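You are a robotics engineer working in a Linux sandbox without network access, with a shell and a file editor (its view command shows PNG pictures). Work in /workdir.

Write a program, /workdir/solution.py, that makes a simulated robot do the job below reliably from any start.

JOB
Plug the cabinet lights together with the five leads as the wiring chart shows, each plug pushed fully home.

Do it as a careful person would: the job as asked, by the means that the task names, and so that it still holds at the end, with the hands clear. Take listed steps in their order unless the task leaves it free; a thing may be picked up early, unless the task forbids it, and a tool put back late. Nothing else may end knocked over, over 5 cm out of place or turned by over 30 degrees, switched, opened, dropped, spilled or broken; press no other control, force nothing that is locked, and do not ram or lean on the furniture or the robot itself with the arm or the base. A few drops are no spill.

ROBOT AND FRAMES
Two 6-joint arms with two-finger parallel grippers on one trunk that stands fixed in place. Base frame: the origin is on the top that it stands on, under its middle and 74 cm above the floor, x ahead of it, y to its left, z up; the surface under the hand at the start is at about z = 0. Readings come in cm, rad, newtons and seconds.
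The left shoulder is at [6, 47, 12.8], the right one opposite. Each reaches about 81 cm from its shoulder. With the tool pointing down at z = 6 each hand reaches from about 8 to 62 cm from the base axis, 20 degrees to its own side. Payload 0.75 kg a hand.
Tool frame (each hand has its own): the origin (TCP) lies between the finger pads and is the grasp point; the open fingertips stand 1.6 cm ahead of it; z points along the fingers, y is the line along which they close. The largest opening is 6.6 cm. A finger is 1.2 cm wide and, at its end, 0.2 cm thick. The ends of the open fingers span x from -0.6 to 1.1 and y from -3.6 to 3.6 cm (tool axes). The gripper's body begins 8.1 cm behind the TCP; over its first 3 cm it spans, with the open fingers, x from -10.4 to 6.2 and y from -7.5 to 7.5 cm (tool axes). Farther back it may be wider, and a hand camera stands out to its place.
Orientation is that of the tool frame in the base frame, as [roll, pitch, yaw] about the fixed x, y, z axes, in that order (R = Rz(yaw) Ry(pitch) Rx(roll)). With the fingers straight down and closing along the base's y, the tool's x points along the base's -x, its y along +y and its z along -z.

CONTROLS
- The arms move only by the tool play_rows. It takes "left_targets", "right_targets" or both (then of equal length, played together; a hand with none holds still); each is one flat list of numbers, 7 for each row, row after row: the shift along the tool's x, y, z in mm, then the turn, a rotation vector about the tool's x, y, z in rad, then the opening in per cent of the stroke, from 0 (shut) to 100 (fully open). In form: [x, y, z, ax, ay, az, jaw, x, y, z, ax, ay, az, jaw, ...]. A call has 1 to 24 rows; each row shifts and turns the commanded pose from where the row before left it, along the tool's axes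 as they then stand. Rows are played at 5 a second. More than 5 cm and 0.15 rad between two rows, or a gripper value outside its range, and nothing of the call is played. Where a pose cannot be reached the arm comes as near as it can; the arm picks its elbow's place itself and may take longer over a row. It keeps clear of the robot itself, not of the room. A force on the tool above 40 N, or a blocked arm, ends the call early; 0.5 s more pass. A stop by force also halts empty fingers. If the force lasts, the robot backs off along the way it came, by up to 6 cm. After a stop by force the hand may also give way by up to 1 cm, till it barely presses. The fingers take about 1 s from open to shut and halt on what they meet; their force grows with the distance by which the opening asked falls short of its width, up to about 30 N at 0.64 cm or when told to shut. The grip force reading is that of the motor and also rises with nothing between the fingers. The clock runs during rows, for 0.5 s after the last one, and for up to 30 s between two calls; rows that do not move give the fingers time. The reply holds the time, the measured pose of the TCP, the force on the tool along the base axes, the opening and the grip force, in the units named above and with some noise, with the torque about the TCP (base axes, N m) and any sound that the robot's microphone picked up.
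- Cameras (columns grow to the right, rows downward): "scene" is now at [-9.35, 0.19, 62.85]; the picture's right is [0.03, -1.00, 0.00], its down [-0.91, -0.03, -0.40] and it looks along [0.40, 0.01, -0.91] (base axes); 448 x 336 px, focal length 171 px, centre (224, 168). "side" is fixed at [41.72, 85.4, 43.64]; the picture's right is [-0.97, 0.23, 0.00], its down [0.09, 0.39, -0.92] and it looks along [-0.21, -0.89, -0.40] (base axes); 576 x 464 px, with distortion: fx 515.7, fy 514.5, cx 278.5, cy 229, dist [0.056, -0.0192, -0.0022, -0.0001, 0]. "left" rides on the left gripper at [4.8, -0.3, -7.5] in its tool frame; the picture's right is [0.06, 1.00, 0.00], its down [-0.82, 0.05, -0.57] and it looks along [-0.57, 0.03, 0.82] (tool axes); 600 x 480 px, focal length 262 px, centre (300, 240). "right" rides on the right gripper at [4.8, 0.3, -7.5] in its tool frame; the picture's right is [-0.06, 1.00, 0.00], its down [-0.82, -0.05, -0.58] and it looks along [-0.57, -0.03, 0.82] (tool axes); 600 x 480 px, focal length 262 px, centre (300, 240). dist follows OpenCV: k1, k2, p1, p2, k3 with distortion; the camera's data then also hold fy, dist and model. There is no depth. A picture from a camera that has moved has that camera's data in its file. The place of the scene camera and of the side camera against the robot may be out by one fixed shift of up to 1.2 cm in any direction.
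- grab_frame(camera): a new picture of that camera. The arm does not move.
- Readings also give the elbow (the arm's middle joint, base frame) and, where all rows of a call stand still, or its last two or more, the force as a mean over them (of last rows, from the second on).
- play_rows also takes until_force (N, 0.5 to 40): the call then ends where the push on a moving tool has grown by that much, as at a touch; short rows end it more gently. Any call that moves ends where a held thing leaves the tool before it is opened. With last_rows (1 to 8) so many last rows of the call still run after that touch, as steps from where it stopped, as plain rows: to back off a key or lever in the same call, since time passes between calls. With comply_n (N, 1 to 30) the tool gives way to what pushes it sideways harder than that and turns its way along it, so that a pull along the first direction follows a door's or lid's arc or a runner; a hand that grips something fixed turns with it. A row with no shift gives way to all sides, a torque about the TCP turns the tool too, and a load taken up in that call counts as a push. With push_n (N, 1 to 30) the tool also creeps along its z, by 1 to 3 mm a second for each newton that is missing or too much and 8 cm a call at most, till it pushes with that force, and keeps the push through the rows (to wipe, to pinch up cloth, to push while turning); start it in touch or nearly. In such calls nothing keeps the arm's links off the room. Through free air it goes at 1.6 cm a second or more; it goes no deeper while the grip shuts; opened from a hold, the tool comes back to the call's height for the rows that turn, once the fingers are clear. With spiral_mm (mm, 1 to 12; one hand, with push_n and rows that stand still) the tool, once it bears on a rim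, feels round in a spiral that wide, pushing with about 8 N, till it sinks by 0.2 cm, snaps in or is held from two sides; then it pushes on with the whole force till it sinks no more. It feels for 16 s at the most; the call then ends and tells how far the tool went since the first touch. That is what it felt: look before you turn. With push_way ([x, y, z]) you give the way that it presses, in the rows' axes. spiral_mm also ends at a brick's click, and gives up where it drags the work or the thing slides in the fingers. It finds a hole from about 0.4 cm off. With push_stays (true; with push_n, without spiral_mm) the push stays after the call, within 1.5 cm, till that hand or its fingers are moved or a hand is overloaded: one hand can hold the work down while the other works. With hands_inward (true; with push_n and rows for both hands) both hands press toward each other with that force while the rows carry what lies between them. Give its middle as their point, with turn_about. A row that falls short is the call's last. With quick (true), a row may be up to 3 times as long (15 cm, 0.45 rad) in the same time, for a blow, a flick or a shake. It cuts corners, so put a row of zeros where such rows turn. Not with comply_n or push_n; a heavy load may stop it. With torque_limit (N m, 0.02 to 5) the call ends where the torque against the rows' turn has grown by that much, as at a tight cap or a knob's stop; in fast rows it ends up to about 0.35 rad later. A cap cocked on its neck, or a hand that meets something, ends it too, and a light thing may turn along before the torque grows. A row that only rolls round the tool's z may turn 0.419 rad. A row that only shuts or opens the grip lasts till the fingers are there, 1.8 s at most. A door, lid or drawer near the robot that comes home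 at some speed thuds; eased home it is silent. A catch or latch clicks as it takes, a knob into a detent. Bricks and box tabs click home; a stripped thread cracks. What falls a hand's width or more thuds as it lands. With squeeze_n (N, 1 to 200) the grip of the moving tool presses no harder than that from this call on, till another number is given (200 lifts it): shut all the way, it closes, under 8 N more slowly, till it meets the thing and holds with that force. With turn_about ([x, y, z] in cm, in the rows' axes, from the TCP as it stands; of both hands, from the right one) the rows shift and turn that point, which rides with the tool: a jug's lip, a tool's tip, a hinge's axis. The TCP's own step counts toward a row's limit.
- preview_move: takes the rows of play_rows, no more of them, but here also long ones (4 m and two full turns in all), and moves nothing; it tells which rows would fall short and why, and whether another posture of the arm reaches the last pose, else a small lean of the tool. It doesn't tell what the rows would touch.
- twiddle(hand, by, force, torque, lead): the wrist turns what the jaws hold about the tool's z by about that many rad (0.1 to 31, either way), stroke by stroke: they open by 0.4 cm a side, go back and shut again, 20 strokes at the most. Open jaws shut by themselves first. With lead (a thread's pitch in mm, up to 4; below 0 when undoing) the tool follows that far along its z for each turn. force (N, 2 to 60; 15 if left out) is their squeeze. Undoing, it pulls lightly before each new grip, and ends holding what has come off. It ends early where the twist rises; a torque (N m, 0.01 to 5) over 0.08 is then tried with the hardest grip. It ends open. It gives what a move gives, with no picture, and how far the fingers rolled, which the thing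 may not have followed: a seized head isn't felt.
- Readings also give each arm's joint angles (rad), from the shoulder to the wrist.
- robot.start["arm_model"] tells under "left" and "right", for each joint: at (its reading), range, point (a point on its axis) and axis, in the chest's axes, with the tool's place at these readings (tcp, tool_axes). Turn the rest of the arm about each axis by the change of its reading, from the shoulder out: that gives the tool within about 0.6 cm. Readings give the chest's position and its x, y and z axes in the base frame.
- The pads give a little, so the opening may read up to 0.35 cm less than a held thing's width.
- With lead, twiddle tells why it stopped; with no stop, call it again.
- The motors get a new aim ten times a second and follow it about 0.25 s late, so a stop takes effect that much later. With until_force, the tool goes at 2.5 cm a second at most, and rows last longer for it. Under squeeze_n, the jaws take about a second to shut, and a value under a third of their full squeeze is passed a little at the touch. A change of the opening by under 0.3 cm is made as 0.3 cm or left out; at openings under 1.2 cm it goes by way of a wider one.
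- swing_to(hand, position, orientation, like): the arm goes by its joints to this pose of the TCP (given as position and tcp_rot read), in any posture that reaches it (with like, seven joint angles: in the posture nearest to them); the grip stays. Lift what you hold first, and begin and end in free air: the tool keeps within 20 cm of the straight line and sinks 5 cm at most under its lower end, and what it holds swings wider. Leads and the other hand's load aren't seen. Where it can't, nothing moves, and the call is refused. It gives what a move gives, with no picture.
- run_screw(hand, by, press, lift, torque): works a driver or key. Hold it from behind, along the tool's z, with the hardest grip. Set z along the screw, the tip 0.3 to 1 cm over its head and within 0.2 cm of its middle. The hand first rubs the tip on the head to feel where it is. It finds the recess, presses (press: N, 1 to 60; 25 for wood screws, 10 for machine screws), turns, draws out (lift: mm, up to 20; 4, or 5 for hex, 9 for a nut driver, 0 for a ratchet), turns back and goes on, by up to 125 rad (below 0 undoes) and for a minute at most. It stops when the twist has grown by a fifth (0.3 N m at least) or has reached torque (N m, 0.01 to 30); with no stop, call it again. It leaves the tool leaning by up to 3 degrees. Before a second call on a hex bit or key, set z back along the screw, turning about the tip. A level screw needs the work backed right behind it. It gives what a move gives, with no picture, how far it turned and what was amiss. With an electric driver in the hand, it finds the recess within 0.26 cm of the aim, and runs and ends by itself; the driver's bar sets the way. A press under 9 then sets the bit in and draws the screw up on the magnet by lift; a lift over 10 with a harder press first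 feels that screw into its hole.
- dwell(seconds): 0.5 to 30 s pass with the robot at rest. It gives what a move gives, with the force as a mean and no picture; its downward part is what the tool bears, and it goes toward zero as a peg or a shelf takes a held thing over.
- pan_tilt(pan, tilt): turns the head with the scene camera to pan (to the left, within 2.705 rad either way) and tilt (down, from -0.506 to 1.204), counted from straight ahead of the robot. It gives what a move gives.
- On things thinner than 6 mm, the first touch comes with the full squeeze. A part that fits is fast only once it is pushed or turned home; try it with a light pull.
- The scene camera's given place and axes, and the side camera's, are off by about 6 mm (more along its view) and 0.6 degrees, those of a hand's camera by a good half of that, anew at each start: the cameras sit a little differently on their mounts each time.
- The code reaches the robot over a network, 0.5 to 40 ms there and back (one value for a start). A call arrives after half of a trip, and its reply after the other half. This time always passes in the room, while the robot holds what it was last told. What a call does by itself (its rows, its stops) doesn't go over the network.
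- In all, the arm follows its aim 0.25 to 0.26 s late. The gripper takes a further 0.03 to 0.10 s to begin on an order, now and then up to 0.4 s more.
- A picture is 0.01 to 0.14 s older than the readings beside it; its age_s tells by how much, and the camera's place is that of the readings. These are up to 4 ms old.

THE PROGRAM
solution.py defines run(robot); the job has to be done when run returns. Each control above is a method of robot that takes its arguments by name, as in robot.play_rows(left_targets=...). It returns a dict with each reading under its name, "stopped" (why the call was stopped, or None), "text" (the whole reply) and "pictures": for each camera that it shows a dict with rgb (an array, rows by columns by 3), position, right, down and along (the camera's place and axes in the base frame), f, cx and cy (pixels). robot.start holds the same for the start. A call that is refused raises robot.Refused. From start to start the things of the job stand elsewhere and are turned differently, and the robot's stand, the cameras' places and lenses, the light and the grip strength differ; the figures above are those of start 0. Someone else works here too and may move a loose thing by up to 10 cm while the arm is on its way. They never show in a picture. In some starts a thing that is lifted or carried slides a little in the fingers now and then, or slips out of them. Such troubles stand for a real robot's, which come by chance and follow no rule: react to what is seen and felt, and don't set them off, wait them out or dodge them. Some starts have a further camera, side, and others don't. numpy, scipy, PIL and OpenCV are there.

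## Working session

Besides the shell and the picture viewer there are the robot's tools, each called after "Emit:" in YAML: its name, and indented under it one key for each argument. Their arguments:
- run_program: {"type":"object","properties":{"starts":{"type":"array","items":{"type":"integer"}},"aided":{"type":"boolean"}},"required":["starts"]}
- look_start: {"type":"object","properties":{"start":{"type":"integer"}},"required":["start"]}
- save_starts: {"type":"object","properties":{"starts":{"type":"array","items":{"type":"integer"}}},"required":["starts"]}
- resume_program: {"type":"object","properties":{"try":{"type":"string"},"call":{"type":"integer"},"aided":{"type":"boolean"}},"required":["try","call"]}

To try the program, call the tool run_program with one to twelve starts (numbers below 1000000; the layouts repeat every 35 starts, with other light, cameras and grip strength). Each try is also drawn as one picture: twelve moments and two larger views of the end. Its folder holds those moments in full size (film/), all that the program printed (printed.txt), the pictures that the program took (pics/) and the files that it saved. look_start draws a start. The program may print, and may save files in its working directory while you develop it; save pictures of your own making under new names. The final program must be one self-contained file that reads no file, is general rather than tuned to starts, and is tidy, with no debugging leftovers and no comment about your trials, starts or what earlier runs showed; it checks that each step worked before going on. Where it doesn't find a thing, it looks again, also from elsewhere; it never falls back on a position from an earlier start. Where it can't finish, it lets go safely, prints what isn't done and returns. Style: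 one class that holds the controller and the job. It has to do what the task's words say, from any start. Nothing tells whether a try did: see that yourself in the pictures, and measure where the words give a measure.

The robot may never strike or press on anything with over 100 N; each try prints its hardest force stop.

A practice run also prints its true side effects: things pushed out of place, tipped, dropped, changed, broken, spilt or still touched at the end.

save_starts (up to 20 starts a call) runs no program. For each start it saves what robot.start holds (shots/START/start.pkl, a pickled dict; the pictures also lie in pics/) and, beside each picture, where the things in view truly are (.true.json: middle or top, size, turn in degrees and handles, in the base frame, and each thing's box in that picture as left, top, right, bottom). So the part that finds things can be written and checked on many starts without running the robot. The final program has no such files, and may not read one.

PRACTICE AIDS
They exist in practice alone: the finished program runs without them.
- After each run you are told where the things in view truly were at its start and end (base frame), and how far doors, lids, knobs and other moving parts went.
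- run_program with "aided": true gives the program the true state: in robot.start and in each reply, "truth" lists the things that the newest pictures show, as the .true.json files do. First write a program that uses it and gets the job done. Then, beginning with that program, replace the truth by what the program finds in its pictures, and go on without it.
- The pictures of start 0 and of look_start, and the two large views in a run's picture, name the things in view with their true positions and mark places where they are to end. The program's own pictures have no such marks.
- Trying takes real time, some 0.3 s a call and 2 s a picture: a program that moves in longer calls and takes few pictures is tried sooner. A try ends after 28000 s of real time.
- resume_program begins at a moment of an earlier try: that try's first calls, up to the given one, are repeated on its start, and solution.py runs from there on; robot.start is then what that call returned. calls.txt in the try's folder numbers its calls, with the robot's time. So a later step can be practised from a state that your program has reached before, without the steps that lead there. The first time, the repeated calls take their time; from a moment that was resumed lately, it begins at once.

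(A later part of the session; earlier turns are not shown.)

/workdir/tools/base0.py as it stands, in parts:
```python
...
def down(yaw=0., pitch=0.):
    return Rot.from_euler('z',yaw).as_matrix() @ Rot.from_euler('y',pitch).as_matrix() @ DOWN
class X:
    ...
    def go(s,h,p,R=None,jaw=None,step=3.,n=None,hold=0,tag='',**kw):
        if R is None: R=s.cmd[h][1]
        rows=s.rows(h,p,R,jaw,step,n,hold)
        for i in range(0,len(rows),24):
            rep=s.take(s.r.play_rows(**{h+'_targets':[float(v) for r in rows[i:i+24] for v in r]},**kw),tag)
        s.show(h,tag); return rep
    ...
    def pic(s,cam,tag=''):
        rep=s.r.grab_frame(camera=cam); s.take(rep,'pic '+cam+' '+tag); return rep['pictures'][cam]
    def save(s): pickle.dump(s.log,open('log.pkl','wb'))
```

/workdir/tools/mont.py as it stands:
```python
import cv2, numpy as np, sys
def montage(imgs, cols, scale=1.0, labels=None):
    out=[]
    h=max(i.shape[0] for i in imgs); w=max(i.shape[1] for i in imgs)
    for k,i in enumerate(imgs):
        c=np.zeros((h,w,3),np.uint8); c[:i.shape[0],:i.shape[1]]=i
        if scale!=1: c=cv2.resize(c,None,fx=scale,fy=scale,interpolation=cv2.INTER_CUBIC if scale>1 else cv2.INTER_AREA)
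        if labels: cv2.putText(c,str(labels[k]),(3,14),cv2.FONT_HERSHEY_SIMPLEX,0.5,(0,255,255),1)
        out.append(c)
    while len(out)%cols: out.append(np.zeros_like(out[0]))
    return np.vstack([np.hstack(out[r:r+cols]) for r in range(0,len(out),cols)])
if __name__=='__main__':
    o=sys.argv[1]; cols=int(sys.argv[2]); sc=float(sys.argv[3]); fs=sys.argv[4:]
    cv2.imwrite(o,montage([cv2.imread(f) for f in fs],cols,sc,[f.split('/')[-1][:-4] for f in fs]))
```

```bash
cd /workdir; ls -R runs/004_start0 | head -50; head -c 600 runs/004_start0/printed.txt; cat runs/004_start0/calls.txt | cut -c1-200; python3 tools/mont.py tmp/a.png 3 1 runs/004_start0/pics/0*_right.png
```

```text
runs/004_start0:
calls.txt
film
film.png
log.pkl
pics
printed.txt
solution.py

runs/004_start0/film:
00_0s.png
01_0s.png
02_6s.png
03_6s.png
04_6s.png
05_12s.png
06_12s.png
07_17s.png
08_17s.png
09_17s.png
10_17s.png
11_17s.png

runs/004_start0/pics:
000_left.json
000_left.png
000_right.json
000_right.png
000_scene.json
000_scene.png
000_side.json
000_side.png
006_right.json
006_right.png
008_right.json
008_right.png
010_right.json
010_right.png
011_side.json
011_side.png
013_right.json
013_right.png
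016_right.json
016_right.png
018_right.json
018_right.png
020_right.json
020_right.png
021_side.json
021_side.png
['Refused', 'start']
[{'name': 'red lead', 'centre': [17.3, 19.4, 0.3], 'corners': [[21.8, 9.3, 0.6], [12.8, 29.4, 0.6], [12.8, 29.4, 0.6], [21.8, 9.3, 0.6]], 'top_z': 0.6}, {'name': 'red plug', 'centre': [12.0, 31.3, 0.6], 'size': [1.2, 1.2, 4.6], 'yaw': -55.0, 'tilt': 90, 'foot_top_z': [0.0, 1.2]}, {'name': 'red plug', 'centre': [22.7, 7.4, 0.6], 'size': [1.2, 1.2, 4.6], 'yaw': -80.0, 'tilt': 90, 'foot_top_z': [0.0, 1.2]}, {'name': 'yellow lead', 'centre': [15.0, -19.7, 0.3], 'corners': [[17.3, -30.4, 0.6], [13.1, -8.9, 0.6], [13.1, -8.9, 0.6], [17.3, -30.4, 0.6]], 'top_z': 0.6}, {'name': 'y1 1.2 s play_rows
2 2.3 s play_rows
3 4.7 s play_rows
4 6.2 s play_rows
5 6.2 s grab_frame
6 7.4 s play_rows
7 7.4 s grab_frame
8 8.8 s play_rows
9 8.8 s grab_frame
10 8.9 s grab_frame
11 10.4 s play_rows
12 10.5 s grab_frame
13 11.8 s play_rows
14 11.9 s grab_frame
15 14.8 s play_rows
16 14.9 s grab_frame
17 16.4 s play_rows
18 16.5 s grab_frame
19 16.5 s grab_frame
20 16.6 s grab_frame
```

View /workdir/tmp/a.png

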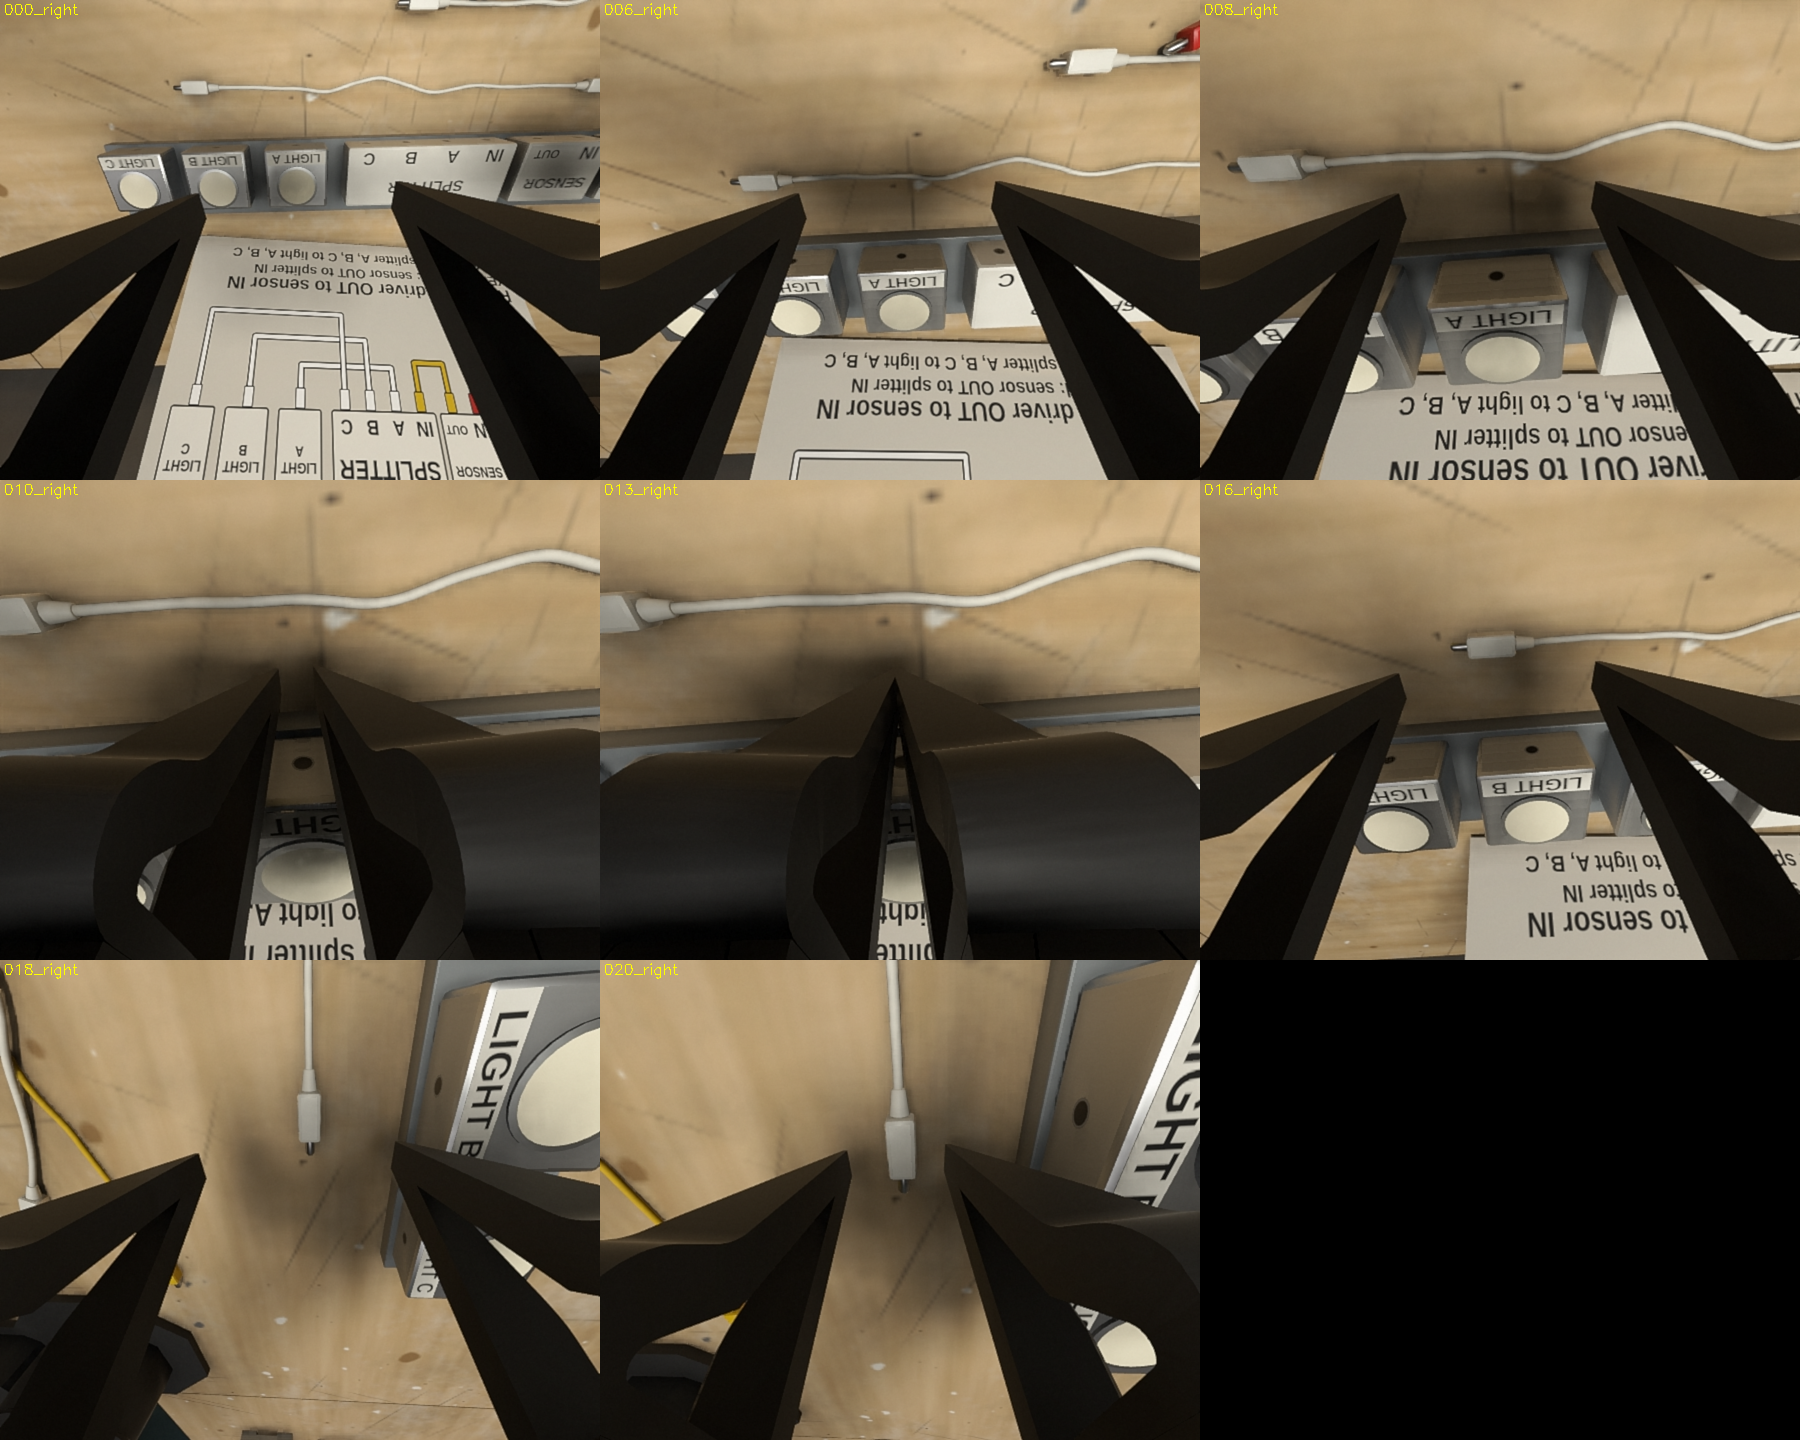

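```bash
cd /workdir; cat tools/base0.py > solution.py; cat >> solution.py <<'E'
def run(robot):
    x=X(robot)
    x.show=lambda *a:None
    def shot(h,p,yaw,pitch=0.):
        x.go(h,p,down(np.radians(yaw),np.radians(pitch)),hold=3); x.pic(h)
    for h,o,sg in (('right','left',-1),('left','right',1)):
        x.go(o,[20,-sg*38,24],down(0))
        for y in (-12,-4,4,12,20,28): shot(h,[29,sg*y,9],0)
        for y in (24,12,0,-10): shot(h,[36,sg*y,15],0,15)
        for y in (-10,0,10,20): shot(h,[31,sg*y,5],0,-15)
        shot(h,[24,sg*20,10],0)
        shot(h,[24,sg*20,10],sg*45)
        shot(h,[24,sg*20,10],sg*90)
        shot(h,[24,sg*5,10],sg*90)
        shot(h,[15,sg*5,10],sg*90)
        shot(h,[15,sg*5,10],0)
        shot(h,[24,sg*5,10],-sg*60)
        shot(h,[24,sg*5,10],-sg*90)
        shot(h,[24,sg*20,20],0,20)
        x.go(h,[20,sg*38,24],down(0))
    x.save()
E
cat > tools/quiet.txt <<'E'
E
```

```text
(no output)
```

Emit:
run_program:
  starts: [0]
  aided: true

```text
start 0: the program ran to its end; ended at 107 s after 96 calls; force stops 0; side effects: none; picture: runs/005_start0/film.png
truly, at the start (base frame, cm): red lead middle [17.3, 19.4, 0.3]; red plug middle [12.0, 31.3, 0.6], turned -55.0 degrees; red plug middle [22.7, 7.4, 0.6], turned -80.0 degrees; yellow lead middle [15.0, -19.7, 0.3]; yellow plug middle [13.0, -6.8, 0.6], turned -70.0 degrees; yellow plug middle [17.5, -32.5, 0.6], turned -75.0 degrees; white lead middle [16.2, -7.6, 0.3]; white plug middle [18.5, 12.2, 0.6], turned -93.0 degrees; white plug middle [9.6, -26.2, 0.6], turned -118.0 degrees; white lead middle [24.1, 21.1, 0.2]; white plug middle [24.4, 41.1, 0.6], turned -88.0 degrees; white plug middle [23.8, 1.0, 0.6], turned -89.0 degrees; white lead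 middle [30.2, -0.2, 0.2]; white plug middle [30.6, 19.9, 0.6], turned -88.0 degrees; white plug middle [29.7, -20.3, 0.6], turned -94.0 degrees; wiring chart middle [58.2, -3.7, 13.3], turned -96.0 degrees
truly, at the end (base frame, cm): red lead middle [17.3, 19.4, 0.3]; red plug middle [12.0, 31.3, 0.6], turned -55.0 degrees; red plug middle [22.7, 7.4, 0.6], turned -80.0 degrees; yellow lead middle [15.0, -19.7, 0.3]; yellow plug middle [13.0, -6.8, 0.6], turned -70.0 degrees; yellow plug middle [17.5, -32.5, 0.6], turned -75.0 degrees; white lead middle [16.2, -7.6, 0.3]; white plug middle [18.5, 12.2, 0.6], turned -93.0 degrees; white plug middle [9.6, -26.2, 0.6], turned -118.0 degrees; white lead middle [24.1, 21.1, 0.2]; white plug middle [24.4, 41.1, 0.6], turned -88.0 degrees; white plug middle [23.8, 1.0, 0.6], turned -89.0 degrees; white lead middle [30.2, -0.2, 0.2]; white plug middle [30.6, 19.9, 0.6], turned -88.0 degrees; white plug middle [29.7, -20.3, 0.6], turned -94.0 degrees; thirty-two amp breaker middle [20.5, -74.7, 3.9], turned -90.0 degrees
```

```bash
cd /workdir; python3 tools/mont.py tmp/a.png 6 0.5 $(ls runs/005_start0/pics/0*_right.png | tail -n +2)
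```

```text
(no output)
```

View /workdir/tmp/a.png

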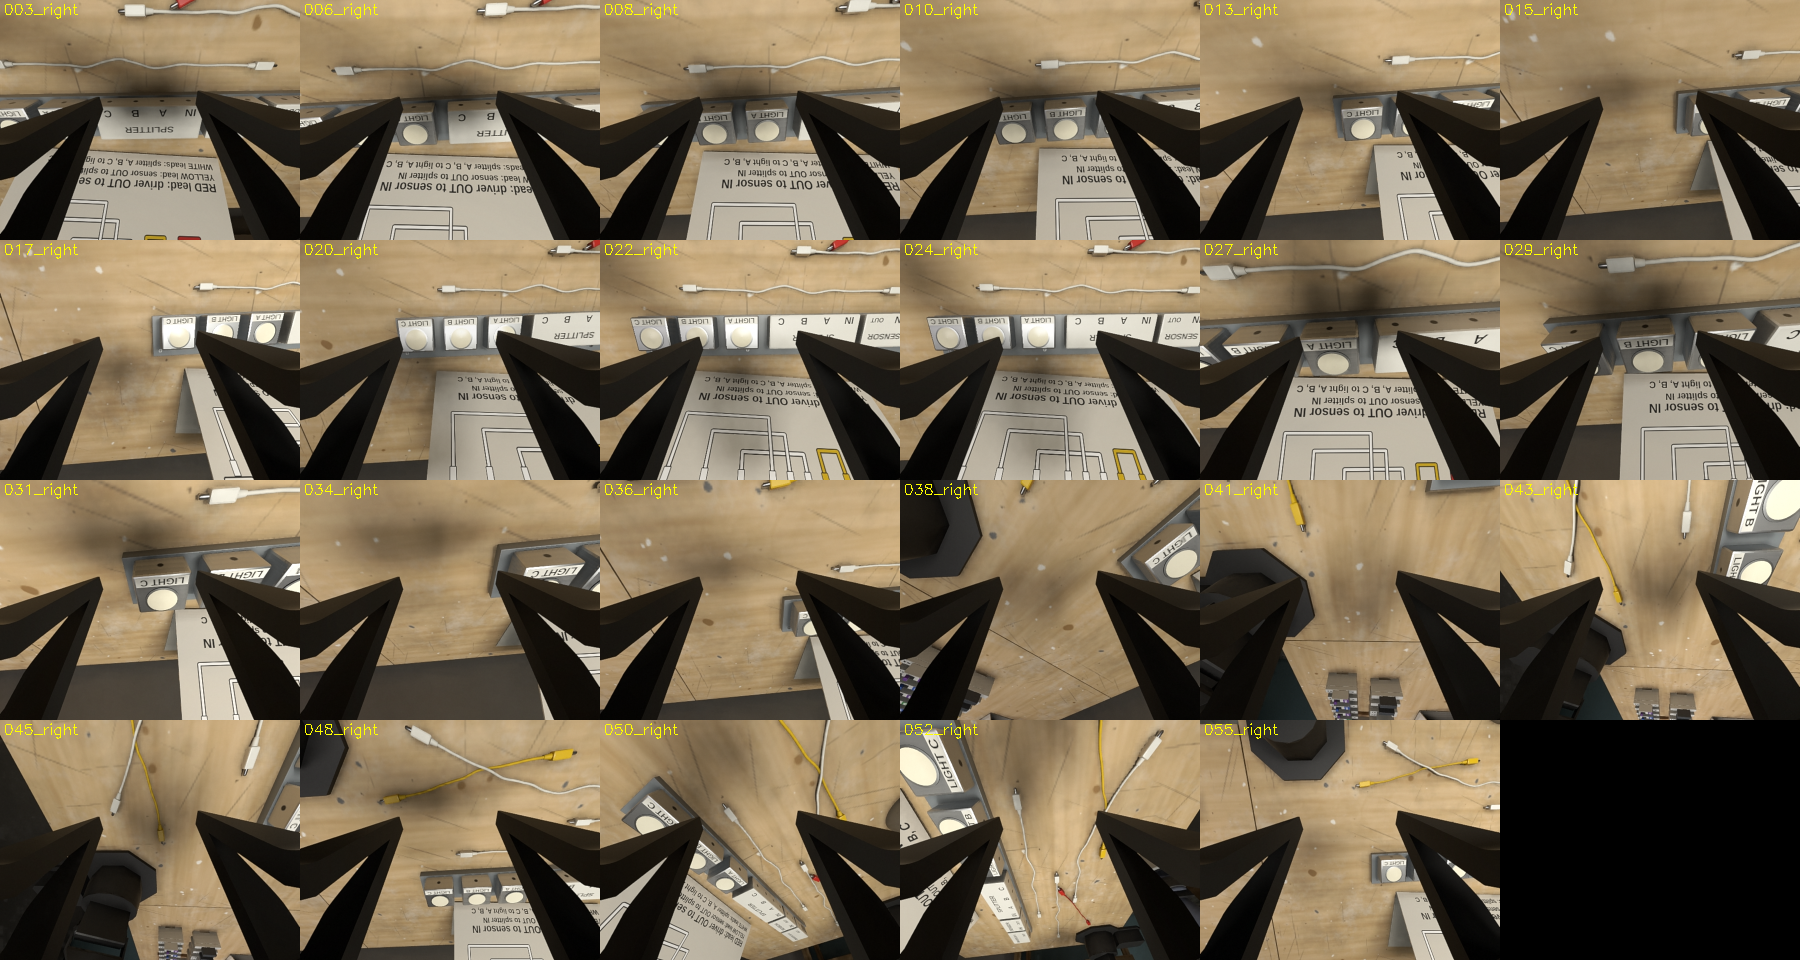

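```bash
cd /workdir; cat > tools/sfm.py <<'E'
import pickle, numpy as np, cv2, sys
from scipy.spatial.transform import Rotation as Rot
from scipy.optimize import least_squares
from scipy.sparse import lil_matrix
np.set_printoptions(precision=2, suppress=True, linewidth=200)
def load(run):
    log=pickle.load(open(run+'/log.pkl','rb')); V=[]; last=None
    for tag,rep in log:
        if 'left_position' in rep: last=rep
        for c,p in rep.get('pictures',{}).items():
            if c in('left','right'):
                V.append(dict(cam=c,rgb=p['rgb'],c=np.array(p['position'],float),R=np.array([p['right'],p['down'],p['along']]).T,f=p['f'],read=last,tag=tag))
                U,_,Vt=np.linalg.svd(V[-1]['R']); V[-1]['R']=U@Vt
    return V
if __name__=='__main__':
    V=load(sys.argv[1])
    sift=cv2.SIFT_create(contrastThreshold=0.012)
    for c in('left','right'):
        g=np.percentile([v['rgb'].max(2) for v in V if v['cam']==c],85,axis=0)
        m=cv2.erode((g>95).astype(np.uint8),np.ones((13,13)))
        for v in V:
            if v['cam']==c:
                gr=cv2.cvtColor(v['rgb'],cv2.COLOR_RGB2GRAY)
                k,d=sift.detectAndCompute(cv2.GaussianBlur(gr,(0,0),0.6),m); v['k']=np.array([q.pt for q in k])+0.25; v['d']=d
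    bf=cv2.BFMatcher(); par={}
    def find(a):
        while par.setdefault(a,a)!=a: a=par[a]
        return a
    K=np.array([[261.5,0,300],[0,261.5,240],[0,0,1]])
    for i in range(len(V)):
        for j in range(i):
            a,b=V[i],V[j]
            if np.linalg.norm(a['c']-b['c'])>25: continue
            m=[x for x,y in bf.knnMatch(a['d'],b['d'],k=2) if x.distance<0.7*y.distance]
            if len(m)<12: continue
            pa=a['k'][[x.queryIdx for x in m]]; pb=b['k'][[x.trainIdx for x in m]]
            def gp(v,p):
                d=(np.c_[(p-[300,240])/v['f'],np.ones(len(p))])@v['R'].T
                return v['c']+d*((1.5-v['c'][2])/d[:,2:]),d
            (ga,da),(gb,db)=gp(a,pa),gp(b,pb)
            n=np.cross(da,db); dist=np.abs(n@(a['c']-b['c']))/np.linalg.norm(n,axis=1)
            ok=(dist<2.5)&((np.linalg.norm(ga-gb,axis=1)<4)|(ga[:,0]>46))
            if ok.sum()<10: continue
            E,inl=cv2.findEssentialMat(pa[ok],pb[ok],K,cv2.RANSAC,0.999,0.8)
            for x,o in zip(np.array(m)[ok],inl.ravel()):
                if o: par[find((i,x.queryIdx))]=find((j,x.trainIdx))
    T={}
    for a in list(par): T.setdefault(find(a),[]).append(a)
    T=[t for t in T.values() if len(t)>=2 and len({a for a,_ in t})==len(t)]
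    def tri(t):
        A=np.zeros((3,3));B=np.zeros(3)
        for i,k in t:
            v=V[i]; d=v['R']@np.r_[(v['k'][k]-[300,240])/v['f'],1]; d/=np.linalg.norm(d)
            M=np.eye(3)-np.outer(d,d); A+=M;B+=M@v['c']
        return np.linalg.solve(A,B), np.linalg.eigvalsh(A)[0]
    P=[];T2=[]
    for t in T:
        p,e=tri(t)
        if e>0.01 and -4<p[2]<30 and all(((p-V[i]['c'])@V[i]['R'][:,2])>5 for i,_ in t): P.append(p);T2.append(t)
    P=np.array(P); n=len(V); print(n,len(P))
    ci=np.array([i for t in T2 for i,_ in t]); pi=np.array([j for j,t in enumerate(T2) for _ in t]); uv=np.array([V[i]['k'][k] for t in T2 for i,k in t])
    C0=np.array([v['c'] for v in V]); R0=np.array([v['R'] for v in V])
    import scipy.sparse as sp, scipy.sparse.linalg as sl
    C=C0.copy();R=R0.copy(); k1=0
    for it in range(40):
        d=P[pi]-C[ci]; q=np.einsum('nij,ni->nj',R[ci],d); r=q[:,:2]/q[:,2:]*261.5+[300,240]-uv
        e=np.linalg.norm(r,axis=1); s=max(0.5,20*0.7**it); w=1/np.sqrt(1+(e/s)**2)/0.4
        Jq=np.zeros((len(q),2,3)); Jq[:,0,0]=Jq[:,1,1]=1/q[:,2]; Jq[:,:,2]=-q[:,:2]/q[:,2:]**2; Jq*=261.5
        Jp=np.einsum('nab,ncb->nac',Jq,R[ci]); Jr=np.cross(Jp,d[:,None,:])
        rows=np.repeat(np.arange(2*len(q)),9); cols=np.concatenate([ci[:,None]*6+np.arange(6),6*n+pi[:,None]*3+np.arange(3)],1); cols=np.repeat(cols[:,None],2,1).ravel()
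        J=sp.csr_matrix(((np.concatenate([-Jp,Jr,Jp],2)*w[:,None,None]).ravel(),(rows,cols)),shape=(2*len(q),6*n+3*len(P)))
        pr=np.c_[C-C0,Rot.from_matrix(R@R0.transpose(0,2,1)).as_rotvec()].ravel(); pw=np.r_[np.tile([1/0.7**2]*3+[1/0.07**2]*3,n),np.zeros(3*len(P))]
        H=(J.T@J+sp.diags(pw+1e-3)).tocsc(); g=J.T@(r*w[:,None]).ravel()+pw*np.r_[pr,np.zeros(3*len(P))]
        dx=-sl.spsolve(H,g); dc=dx[:6*n].reshape(-1,6); C+=dc[:,:3]; R=Rot.from_rotvec(dc[:,3:]).as_matrix()@R; P+=dx[6*n:].reshape(-1,3)
    print('med',np.median(e),(e<1).mean())
    good=np.array([e[pi==j].max()<1 for j in range(len(P))])
    G=P[good]; sel=(np.abs(G[:,2])<2)&(G[:,0]<33)
    for thr in(2,1,.5,.2,.1):
        co=np.linalg.lstsq(np.c_[G[sel,:2],np.ones(sel.sum())],G[sel,2],rcond=None)[0]; res=G[:,2]-np.c_[G[:,:2],np.ones(len(G))]@co; sel=np.abs(res)<thr
    print('plane',co*100,sel.sum(),res[sel].std())
    nn=np.array([-co[0],-co[1],1]);nn/=np.linalg.norm(nn); Q=Rot.from_rotvec(np.cross(nn,[0,0,1])).as_matrix(); o=np.array([30,0,30*co[0]+co[2]])
    C=(C-o)@Q.T+[30,0,0]; P=(P-o)@Q.T+[30,0,0]; R=Q@R
    for i,v in enumerate(V): v['ct']=C[i]; v['Rt']=R[i]; v['n']=int(((ci==i)&(e<1)).sum()); del v['d']
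    pickle.dump((V,P[good]),open(sys.argv[1]+'/sfm.pkl','wb'))
    for i,v in enumerate(V):
        h=v['cam']; p=np.array(v['read'][h+'_position']); D=v['Rt']@v['R'].T
        print(i,h,v['n'],p,'dc',v['ct']-v['c'],'dtcp',v['ct']+D@(p-v['c'])-p,'drot',np.degrees(Rot.from_matrix(D).as_rotvec()),'q',np.array(v['read'][h+'_joint angles'])[[0,1,3,4,5,6]])
E
python3 tools/sfm.py runs/005_start0
```

```text
46 2234
med 0.13390917696653715 0.9481714418821338
plane [  2.57  -1.21 -10.98] 539 0.041805335080791164
0 right 361 [30.93  3.45 14.69] dc [ 1.17 -1.2  -0.41] dtcp [ 0.62 -0.94 -0.74] drot [0.77 4.18 2.  ] q [ 1.11  0.98  0.24 -0.    1.93  1.1 ]
1 right 373 [30.85 -4.4  13.87] dc [ 1.05 -0.83 -0.41] dtcp [ 0.48 -0.63 -0.75] drot [1.22 4.31 0.57] q [ 1.04  0.51  1.14 -0.    1.51  1.04]
2 right 322 [ 30.85 -12.39  14.31] dc [ 0.92 -0.59 -0.49] dtcp [ 0.36 -0.37 -0.82] drot [1.55 4.15 0.15] q [ 0.95  0.26  1.51 -0.    1.38  0.95]
3 right 250 [ 30.96 -20.47  14.63] dc [ 0.77 -0.34 -0.6 ] dtcp [ 0.25 -0.08 -0.91] drot [ 1.94  3.88 -0.06] q [0.81 0.06 1.78 0.   1.32 0.81]
4 right 208 [ 30.96 -28.42  14.71] dc [ 0.7  -0.09 -0.68] dtcp [ 0.22  0.23 -0.96] drot [ 2.43  3.59 -0.15] q [ 0.64 -0.12  1.98  0.01  1.29  0.63]
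5 right 176 [ 30.97 -36.42  14.67] dc [ 0.65  0.18 -0.74] dtcp [ 0.25  0.58 -0.98] drot [ 3.06  2.97 -0.18] q [ 0.39 -0.25  2.11  0.01  1.28  0.39]
6 right 207 [ 37.73 -32.63  20.66] dc [ 0.46 -0.21 -0.76] dtcp [ 0.02  0.37 -0.88] drot [3.7  2.94 0.66] q [0.37 0.13 1.51 0.1  1.75 0.37]
7 right 287 [ 37.82 -20.79  20.71] dc [ 0.6  -0.61 -0.62] dtcp [ 0.06 -0.11 -0.77] drot [3.05 3.59 1.09] q [0.62 0.33 1.21 0.15 1.81 0.63]
8 right 326 [37.94 -8.58 20.76] dc [ 0.78 -1.18 -0.56] dtcp [ 0.23 -0.75 -0.72] drot [2.24 3.69 2.26] q [0.81 0.77 0.46 0.21 2.09 0.89]
9 right 302 [37.98 -7.78 20.78] dc [ 0.77 -1.34 -0.67] dtcp [ 0.24 -0.92 -0.82] drot [2.07 3.54 2.56] q [0.81 0.87 0.27 0.23 2.17 0.93]
10 right 265 [32.89 -7.59 10.05] dc [ 1.18 -0.73 -0.52] dtcp [ 0.74 -0.73 -0.96] drot [ 0.59  4.05 -0.64] q [ 1.06  0.38  1.5  -0.24  1.16  1.14]
11 right 176 [ 32.88 -17.45  10.41] dc [ 1.06 -0.5  -0.61] dtcp [ 0.64 -0.51 -1.03] drot [ 0.88  3.78 -1.  ] q [ 0.94  0.12  1.87 -0.24  1.01  1.04]
12 right 111 [ 32.81 -27.38  10.63] dc [ 0.93 -0.21 -0.68] dtcp [ 0.54 -0.17 -1.07] drot [ 1.41  3.49 -1.04] q [ 0.73 -0.12  2.15 -0.21  0.93  0.84]
13 right 69 [ 32.85 -37.43  10.64] dc [ 0.87  0.12 -0.75] dtcp [ 0.55  0.28 -1.08] drot [ 2.35  2.94 -0.88] q [ 0.41 -0.3   2.33 -0.12  0.88  0.47]
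14 right 143 [ 25.61 -37.97  15.24] dc [ 0.67  0.25 -0.73] dtcp [ 0.27  0.66 -0.97] drot [ 3.1   3.03 -0.02] q [ 0.42 -0.44  2.25  0.01  1.33  0.43]
15 right 113 [ 25.61 -37.75  15.43] dc [ 0.58 -0.08 -0.64] dtcp [ 0.19  0.33 -0.96] drot [ 3.07  2.86 -0.03] q [ 0.43 -0.44  2.25  0.01  1.34  1.2 ]
16 right 48 [ 25.66 -37.72  15.46] dc [ 0.25 -0.25 -0.75] dtcp [-0.1   0.15 -0.96] drot [ 2.94  2.66 -0.03] q [ 0.43 -0.44  2.25  0.01  1.34  1.99]
17 right 88 [ 25.62 -23.01  15.63] dc [ 0.37 -0.69 -0.81] dtcp [-0.1  -0.49 -0.91] drot [ 1.56  3.5  -0.09] q [ 0.88 -0.13  1.96  0.01  1.31  2.44]
18 right 68 [ 17.03 -22.61  15.66] dc [ 0.37 -0.76 -0.78] dtcp [-0.12 -0.66 -0.81] drot [ 0.75  3.68 -0.07] q [ 1.15 -0.27  2.1   0.    1.31  2.71]
19 right 147 [ 16.96 -22.69  15.64] dc [ 0.85 -0.33 -0.52] dtcp [ 0.29 -0.22 -0.86] drot [ 0.81  4.21 -0.05] q [ 1.15 -0.27  2.1  -0.    1.31  1.15]
20 right 126 [ 25.52 -22.84  15.59] dc [ 0.5   0.15 -0.77] dtcp [-0.04  0.32 -0.84] drot [ 1.37  4.14 -0.1 ] q [ 0.89 -0.13  1.96  0.    1.31 -0.16]
21 right 61 [ 25.57 -22.88  15.58] dc [ 0.34  0.16 -0.96] dtcp [-0.21  0.33 -0.85] drot [ 1.23  4.28 -0.07] q [ 0.89 -0.13  1.96  0.    1.31 -0.68]
22 right 139 [ 25.73 -37.79  25.21] dc [ 0.45 -0.02 -0.76] dtcp [ 0.02  0.6  -0.84] drot [3.9  2.81 0.87] q [ 0.33 -0.25  1.8   0.13  1.93  0.34]
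23 left 327 [28.36 -6.32 10.79] dc [ 0.22  0.56 -0.71] dtcp [ 0.19  1.04 -0.69] drot [3.53 0.22 0.2 ] q [ 1.18  1.05  0.24 -0.    1.85  1.17]
24 left 325 [27.96  1.47  9.77] dc [ 0.41  0.16 -0.58] dtcp [ 0.37  0.59 -0.56] drot [ 3.53  0.32 -0.4 ] q [ 1.12  0.57  1.16 -0.    1.42  1.12]
25 left 320 [27.9   9.46 10.25] dc [ 0.41  0.09 -0.5 ] dtcp [ 0.33  0.49 -0.52] drot [ 3.45  0.65 -0.63] q [ 1.04  0.32  1.56 -0.    1.27  1.04]
26 left 230 [27.97 17.45 10.56] dc [ 0.4  -0.03 -0.45] dtcp [ 0.26  0.35 -0.51] drot [ 3.35  1.06 -0.71] q [0.93 0.11 1.85 0.   1.18 0.93]
27 left 171 [27.97 25.46 10.69] dc [ 0.41 -0.18 -0.39] dtcp [ 0.21  0.17 -0.49] drot [ 3.14  1.55 -0.79] q [ 0.77 -0.08  2.08  0.01  1.14  0.77]
28 left 124 [28.09 33.48 10.65] dc [ 0.33 -0.35 -0.29] dtcp [ 0.04 -0.07 -0.45] drot [ 2.67  2.24 -0.84] q [ 0.54 -0.24  2.25  0.01  1.13  0.53]
29 left 123 [34.77 29.64 16.73] dc [ 0.16 -0.44 -0.18] dtcp [-0.19 -0.1  -0.27] drot [ 2.54  2.39 -0.88] q [0.47 0.09 1.69 0.12 1.59 0.45]
30 left 259 [34.91 17.95 16.88] dc [ 0.19 -0.22 -0.33] dtcp [-0.06  0.19 -0.38] drot [ 3.09  1.72 -0.91] q [0.7  0.31 1.37 0.17 1.65 0.7 ]
31 left 360 [35.18  5.91 16.85] dc [ 0.14 -0.03 -0.46] dtcp [-0.    0.44 -0.47] drot [ 3.4   1.01 -0.69] q [0.88 0.69 0.74 0.21 1.87 0.92]
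32 left 327 [35.16  2.81 16.92] dc [-0.2   0.4  -1.72] dtcp [-0.58  1.24 -1.75] drot [ 5.82  2.64 -0.35] q [0.91 0.94 0.27 0.23 2.08 1.01]
33 left 284 [29.96  2.7   5.94] dc [ 0.64  0.08 -0.38] dtcp [ 0.66  0.41 -0.33] drot [ 3.08 -0.21  0.05] q [ 1.17  0.53  1.4  -0.27  1.14  1.27]
34 left 241 [29.73 12.55  6.23] dc [ 0.63  0.1  -0.57] dtcp [ 0.61  0.45 -0.55] drot [ 3.45  0.17 -0.13] q [ 1.08  0.25  1.84 -0.28  0.95  1.23]
35 left 119 [29.91 22.56  6.56] dc [ 0.59 -0.07 -0.49] dtcp [ 0.51  0.27 -0.54] drot [ 3.45  0.78 -0.2 ] q [ 0.92  0.    2.17 -0.28  0.83  1.09]
36 left 79 [29.88 32.47  6.54] dc [ 0.48 -0.25 -0.48] dtcp [ 0.31  0.03 -0.65] drot [ 3.02  1.68 -0.43] q [ 0.65 -0.22  2.41 -0.22  0.75  0.8 ]
37 left 74 [22.85 33.02 11.17] dc [ 0.49 -0.22 -0.36] dtcp [ 0.25  0.1  -0.48] drot [ 2.97  1.84 -0.8 ] q [ 0.69 -0.39  2.36  0.01  1.17  0.69]
38 left 37 [22.81 32.95 11.29] dc [ 0.56 -0.23 -0.67] dtcp [ 0.41  0.06 -0.58] drot [ 2.57  1.54 -0.84] q [ 0.69 -0.39  2.35  0.01  1.18  1.47]
39 left 36 [22.86 32.88 11.33] dc [ 0.85 -0.2  -0.79] dtcp [ 0.7   0.14 -0.55] drot [ 2.6   1.65 -0.69] q [ 0.69 -0.39  2.35  0.01  1.17  2.26]
40 left 9 [22.99 18.06 11.65] dc [ 0.21 -1.44 -0.01] dtcp [ 0.35 -0.54  0.64] drot [ 7.01  1.76 -3.99] q [ 1.04 -0.01  1.97 -0.    1.18  2.61]
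41 left 11 [14.2  17.72 11.52] dc [-1.4  -0.62  0.11] dtcp [-0.97  0.26  0.75] drot [ 6.96  0.02 -4.68] q [ 1.3  -0.11  2.08 -0.01  1.16  2.88]
42 left 126 [14.17 17.71 11.51] dc [ 0.92  0.18 -0.53] dtcp [ 0.94  0.56 -0.49] drot [ 3.48 -0.15 -0.81] q [ 1.31 -0.11  2.08 -0.01  1.16  1.32]
43 left 74 [22.63 17.83 11.66] dc [ 0.53  0.27 -0.25] dtcp [ 0.41  0.71 -0.51] drot [ 3.58  0.57 -0.67] q [ 1.06 -0.01  1.96 -0.01  1.18  0.01]
44 left 14 [22.69 17.86 11.68] dc [ 0.66  0.49 -0.23] dtcp [ 0.52  0.93 -0.49] drot [ 3.37  0.6  -0.81] q [ 1.05 -0.01  1.96 -0.    1.18 -0.52]
45 left 105 [22.73 32.83 21.18] dc [ 0.39 -0.37 -0.21] dtcp [ 0.07  0.02 -0.26] drot [ 2.72  2.16 -1.03] q [ 0.54 -0.27  1.95  0.18  1.76  0.54]
```

```bash
cd /workdir; cat > tools/fit1.py <<'E'
import pickle, numpy as np, sys
from scipy.spatial.transform import Rotation as Rot
from scipy.optimize import least_squares
np.set_printoptions(precision=2, suppress=True, linewidth=200)
V,P=pickle.load(open('runs/005_start0/sfm.pkl','rb'))
S=pickle.load(open('shots/0/start.pkl','rb'))
def fk(h,q):
    m=S['arm_model'][h]; R=np.eye(3); t=np.zeros(3); ax=[];pt=[]
    for j in range(7):
        if j==2: continue
        a=np.array(m['axis'][j]);a/=np.linalg.norm(a); p=np.array(m['point'][j])
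        ax.append(R@a); pt.append(R@p+t+[0,0,12.8])
        Rj=Rot.from_rotvec(a*(q[j]-m['at'][j])).as_matrix()
        t=R@(p-Rj@p)+t; R=R@Rj
    return R@m['tcp']+t+[0,0,12.8], R@np.array(m['tool_axes']).T, np.array(ax), np.array(pt)
U=[v for v in V if v['n']>45]
for v in U:
    h=v['cam']; p,R,v['ax'],v['pt']=fk(h,v['read'][h+'_joint angles'])
    v['p']=np.array(v['read'][h+'_position']); v['Rr']=Rot.from_euler('xyz',v['read'][h+'_tcp_rot']).as_matrix()
    v['fkerr']=np.r_[p-v['p'],np.degrees(Rot.from_matrix(R@v['Rr'].T).as_rotvec())]
print(np.abs([v['fkerr'] for v in U]).max(0))
print(U[0]['Rr'].T@(U[0]['c']-U[0]['p']),U[-1]['Rr'].T@(U[-1]['c']-U[-1]['p']))
np.set_printoptions(precision=4);print(U[0]['Rr'].T@U[0]['R'],U[-1]['Rr'].T@U[-1]['R']);np.set_printoptions(precision=2)
def res(x,full=False):
    out=[]
    for v in U:
        o=0 if v['cam']=='right' else 15
        dq=np.radians(x[o:o+6]).copy(); 
        for k,j in enumerate((1,2,4)): dq[j]+=np.radians(x[o+12+k])*np.cross(v['pt'][4]+(v['p']-v['pt'][4])*.4-v['pt'][j],[0,0,-1])@v['ax'][j]/40
        w=v['ax'].T@dq+v['Rr']@np.radians(x[o+9:o+12]); d=np.cross(v['ax'],v['c']-v['pt']).T@dq+v['Rr']@x[o+6:o+9]
        G=Rot.from_rotvec([0,0,np.radians(x[32])]).as_matrix()
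        ct=G@(v['ct']-[30,0,0])*(1+x[33]/100)+[30+x[30],x[31],0]
        out.append(np.r_[ct-v['c']-d,np.degrees(Rot.from_matrix(G@v['Rt']@v['R'].T).as_rotvec()-w)])
    out=np.array(out)
    if full: return out
    return np.r_[(out/[.05,.05,.05,.15,.15,.15]).ravel(),x/np.r_[np.tile([3]*6+[.3]*3+[.4]*3+[2]*3,2),3,3,3,5]]
s=least_squares(res,np.zeros(34),loss='soft_l1')
print(s.x[:15],s.x[15:30],s.x[30:]); r=res(s.x,True); print(np.median(np.abs(r),0))
for v,a in zip(U,r): print(v['cam'][0],v['p'],a)
E
python3 tools/fit1.py
```

```text
[0.06 0.06 0.08 0.15 0.13 0.11]
[ 4.74  0.29 -7.49] [ 4.74 -0.35 -7.51]
[[-0.0611 -0.8166 -0.5739]
 [ 0.9981 -0.0504 -0.0346]
 [-0.0007 -0.575   0.8182]] [[ 0.0593 -0.8172 -0.5732]
 [ 0.9982  0.0483  0.0345]
 [-0.0005 -0.5743  0.8187]]
[-0.91  0.16  1.59  3.83  1.67 -2.06 -0.4   0.    0.8  -0.29  0.28 -0.04 -0.26 -2.6  -0.82] [ 0.32 -0.15  1.6  -1.38  3.5   0.41  0.26  0.16  0.33  0.11  0.1  -0.02  0.31 -2.74  0.67] [-0.82  0.58  0.32  1.33]
[0.02 0.02 0.03 0.05 0.05 0.03]
r [30.93  3.45 14.69] [-0.03 -0.    0.05 -0.01  0.1  -0.16]
r [30.85 -4.4  13.87] [ 0.02 -0.01  0.03  0.    0.11 -0.01]
r [ 30.85 -12.39  14.31] [ 0.01 -0.01  0.03  0.07  0.07  0.04]
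r [ 30.96 -20.47  14.63] [-0.02  0.01 -0.01  0.05  0.    0.06]
r [ 30.96 -28.42  14.71] [-0.01  0.02 -0.03 -0.02  0.03  0.07]
r [ 30.97 -36.42  14.67] [-0.03  0.03 -0.04 -0.1   0.02  0.04]
r [ 37.73 -32.63  20.66] [ 0.03  0.02 -0.06 -0.2  -0.01 -0.  ]
r [ 37.82 -20.79  20.71] [ 0.05 -0.01 -0.05 -0.14  0.03 -0.01]
r [37.94 -8.58 20.76] [ 0.03 -0.03 -0.02 -0.05 -0.05 -0.07]
r [37.98 -7.78 20.78] [-0.02 -0.1  -0.09 -0.04 -0.1  -0.12]
r [32.89 -7.59 10.05] [-0.    0.01 -0.    0.12  0.11  0.02]
r [ 32.88 -17.45  10.41] [0.01 0.03 0.   0.16 0.07 0.03]
r [ 32.81 -27.38  10.63] [ 0.01  0.04 -0.02  0.1   0.04  0.09]
r [ 32.85 -37.43  10.64] [ 0.    0.02 -0.07  0.05  0.12  0.11]
r [ 25.61 -37.97  15.24] [-0.02 -0.02 -0.03 -0.03 -0.04  0.02]
r [ 25.61 -37.75  15.43] [ 0.01 -0.02 -0.02 -0.16  0.05 -0.01]
r [ 25.66 -37.72  15.46] [ 0.01 -0.04 -0.03 -0.17  0.14 -0.02]
r [ 25.62 -23.01  15.63] [ 0.02  0.03  0.02 -0.05  0.08  0.01]
r [ 17.03 -22.61  15.66] [-0.05 -0.01  0.17  0.19  0.03  0.03]
r [ 16.96 -22.69  15.64] [-0.01 -0.04  0.1   0.25 -0.    0.05]
r [ 25.52 -22.84  15.59] [-0.06  0.    0.07  0.16  0.04  0.01]
r [ 25.57 -22.88  15.58] [ 0.02 -0.03  0.06  0.21  0.27  0.04]
r [ 25.73 -37.79  25.21] [ 0.   -0.01  0.04 -0.25 -0.15 -0.05]
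l [28.36 -6.32 10.79] [-0.09  0.26 -0.02 -0.03  0.03  0.01]
l [27.96  1.47  9.77] [ 0.02 -0.02 -0.04  0.05  0.02  0.03]
l [27.9   9.46 10.25] [-0.01  0.01 -0.01  0.01  0.03 -0.01]
l [27.97 17.45 10.56] [-0.02 -0.   -0.01  0.02  0.    0.03]
l [27.97 25.46 10.69] [ 0.02 -0.02 -0.01  0.04 -0.05  0.01]
l [28.09 33.48 10.65] [-0.01 -0.01  0.02  0.01 -0.03 -0.01]
l [34.77 29.64 16.73] [ 0.02  0.01  0.04 -0.08 -0.07  0.01]
l [34.91 17.95 16.88] [ 0.05 -0.    0.02 -0.04 -0.03  0.03]
l [35.18  5.91 16.85] [ 0.03 -0.    0.06 -0.09 -0.08  0.03]
l [35.16  2.81 16.92] [-0.3   0.37 -1.09  2.14  1.7   0.11]
l [29.96  2.7   5.94] [ 0.05 -0.1   0.18 -0.32 -0.07 -0.09]
l [29.73 12.55  6.23] [-0.01  0.02 -0.01 -0.02  0.01 -0.04]
l [29.91 22.56  6.56] [-0.02 -0.04  0.04  0.02  0.02  0.03]
l [29.88 32.47  6.54] [-0.01 -0.02 -0.01 -0.02 -0.08  0.  ]
l [22.85 33.02 11.17] [ 0.    0.01 -0.04  0.05  0.04 -0.03]
l [14.17 17.71 11.51] [ 0.06  0.05  0.    0.08  0.13 -0.09]
l [22.63 17.83 11.66] [-0.35  0.17 -0.02  0.03 -0.07  0.04]
l [22.73 32.83 21.18] [ 0.04 -0.03 -0.03 -0.08  0.   -0.04]
```

```bash
cd /workdir; cat >> tools/fit1.py <<'E'
x=s.x; G=Rot.from_rotvec([0,0,np.radians(x[32])]).as_matrix()
f=lambda p:(p-[30,0,0])@G.T*(1+x[33]/100)+[30+x[30],x[31],0]
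for v in V: v['ct']=f(v['ct']); v['Rt']=G@v['Rt']
P=f(P); pickle.dump((V,P),open('tmp/sfm0.pkl','wb'))
E
python3 tools/fit1.py >/dev/null; cat > tools/ortho.py <<'E'
import pickle,numpy as np,cv2
np.set_printoptions(precision=2, suppress=True, linewidth=200)
V,P=pickle.load(open('tmp/sfm0.pkl','rb'))
def warp(v,o,a,b,w,h,s):
    X=o+np.arange(int(w*s))[None,:,None]/s*a+np.arange(int(h*s))[:,None,None]/s*b
    q=(X-v['ct'])@v['Rt']; uv=(q[...,:2]/q[...,2:]*261.5+[299.5,239.5]).astype(np.float32)
    return cv2.remap(v['rgb'][...,::-1],uv[...,0],uv[...,1],cv2.INTER_CUBIC)
if __name__=='__main__':
    Q=P[(P[:,0]>33)&(P[:,0]<45)&(P[:,2]>0.3)&(np.abs(P[:,1])<32)]
    for y0 in range(-30,32,4):
        q=Q[(Q[:,1]>=y0)&(Q[:,1]<y0+4)]; print(y0,np.sort(q[:,2])[::max(1,len(q)//12)])
    ims=[]
    for i in (8,7,31,30):
        ims.append(warp(V[i],np.array([46,33,3.4]),np.array([0,-1,0]),np.array([-1,0,0]),66,13,28))
    cv2.imwrite('tmp/a.png',np.vstack(ims))
E
python3 tools/ortho.py
```

```text
-30 [3.03 5.19 5.21 5.26 5.27 5.27 5.28 5.29 5.29 5.29 5.31 5.33 5.61]
-26 [5.09 5.15 5.24 5.25 5.27 5.28 5.29 5.29 5.29 5.3  5.31 5.31 5.33 5.35 5.44]
-22 [1.28 1.4  3.33 3.33 4.91 5.16 5.2  5.27 5.27 5.28 5.28 5.28 5.28 5.28 5.29 5.3  5.31 5.31 5.33 5.33 5.34 5.34]
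-18 [1.87 3.53 5.1  5.16 5.18 5.22 5.23 5.23 5.24 5.25 5.26 5.26 5.27 5.28 5.29 5.31 5.32 5.32 5.34 5.34 5.36 5.37 5.41]
-14 [5.14 5.2  5.24 5.25 5.27 5.28 5.3  5.3  5.3  5.3  5.3  5.32 5.33 5.34 5.37 5.41]
-10 [5.03 5.12 5.16 5.16 5.22 5.23 5.24 5.26 5.26 5.26 5.29 5.29 5.3  5.3  5.32 5.32 5.32 5.33 5.34 5.39 5.41]
-6 [5.26 5.29 5.29 5.31 5.31]
-2 [3.41 5.22 5.24 5.25 5.25 5.26 5.27 5.27 5.27 5.27 5.27 5.28 5.28 5.28 5.29 5.3  5.33]
2 [5.21 5.22 5.22 5.23 5.24 5.24 5.24 5.26 5.26 5.27 5.27 5.28 5.28 5.29 5.34]
6 [2.46 4.33 5.21 5.21 5.23 5.23 5.23 5.25 5.25 5.26 5.27 5.28 5.3 ]
10 [1.92 5.24 5.25 5.26 5.26 5.26 5.26 5.27 5.28 5.29 5.29 5.31]
14 [5.2  5.21 5.25 5.26 5.26 5.27 5.27 5.28 5.28 5.28 5.29 5.29 5.3  5.31 5.31 5.33 5.63]
18 [1.74 5.22 5.28 5.3 ]
22 [2.61 2.66 4.27 5.14 5.19 5.21 5.21 5.21 5.26 5.26 5.26 5.26 5.26 5.26 5.26 5.27 5.28 5.28 5.28 5.29 5.34 5.35 5.35]
26 [4.33 5.19 5.2  5.22 5.23 5.23 5.24 5.25 5.26 5.26 5.29 5.29 5.3  5.32]
30 [ 1.67  2.56  2.57  4.26  4.26  4.42  4.59  4.91 10.29]
```

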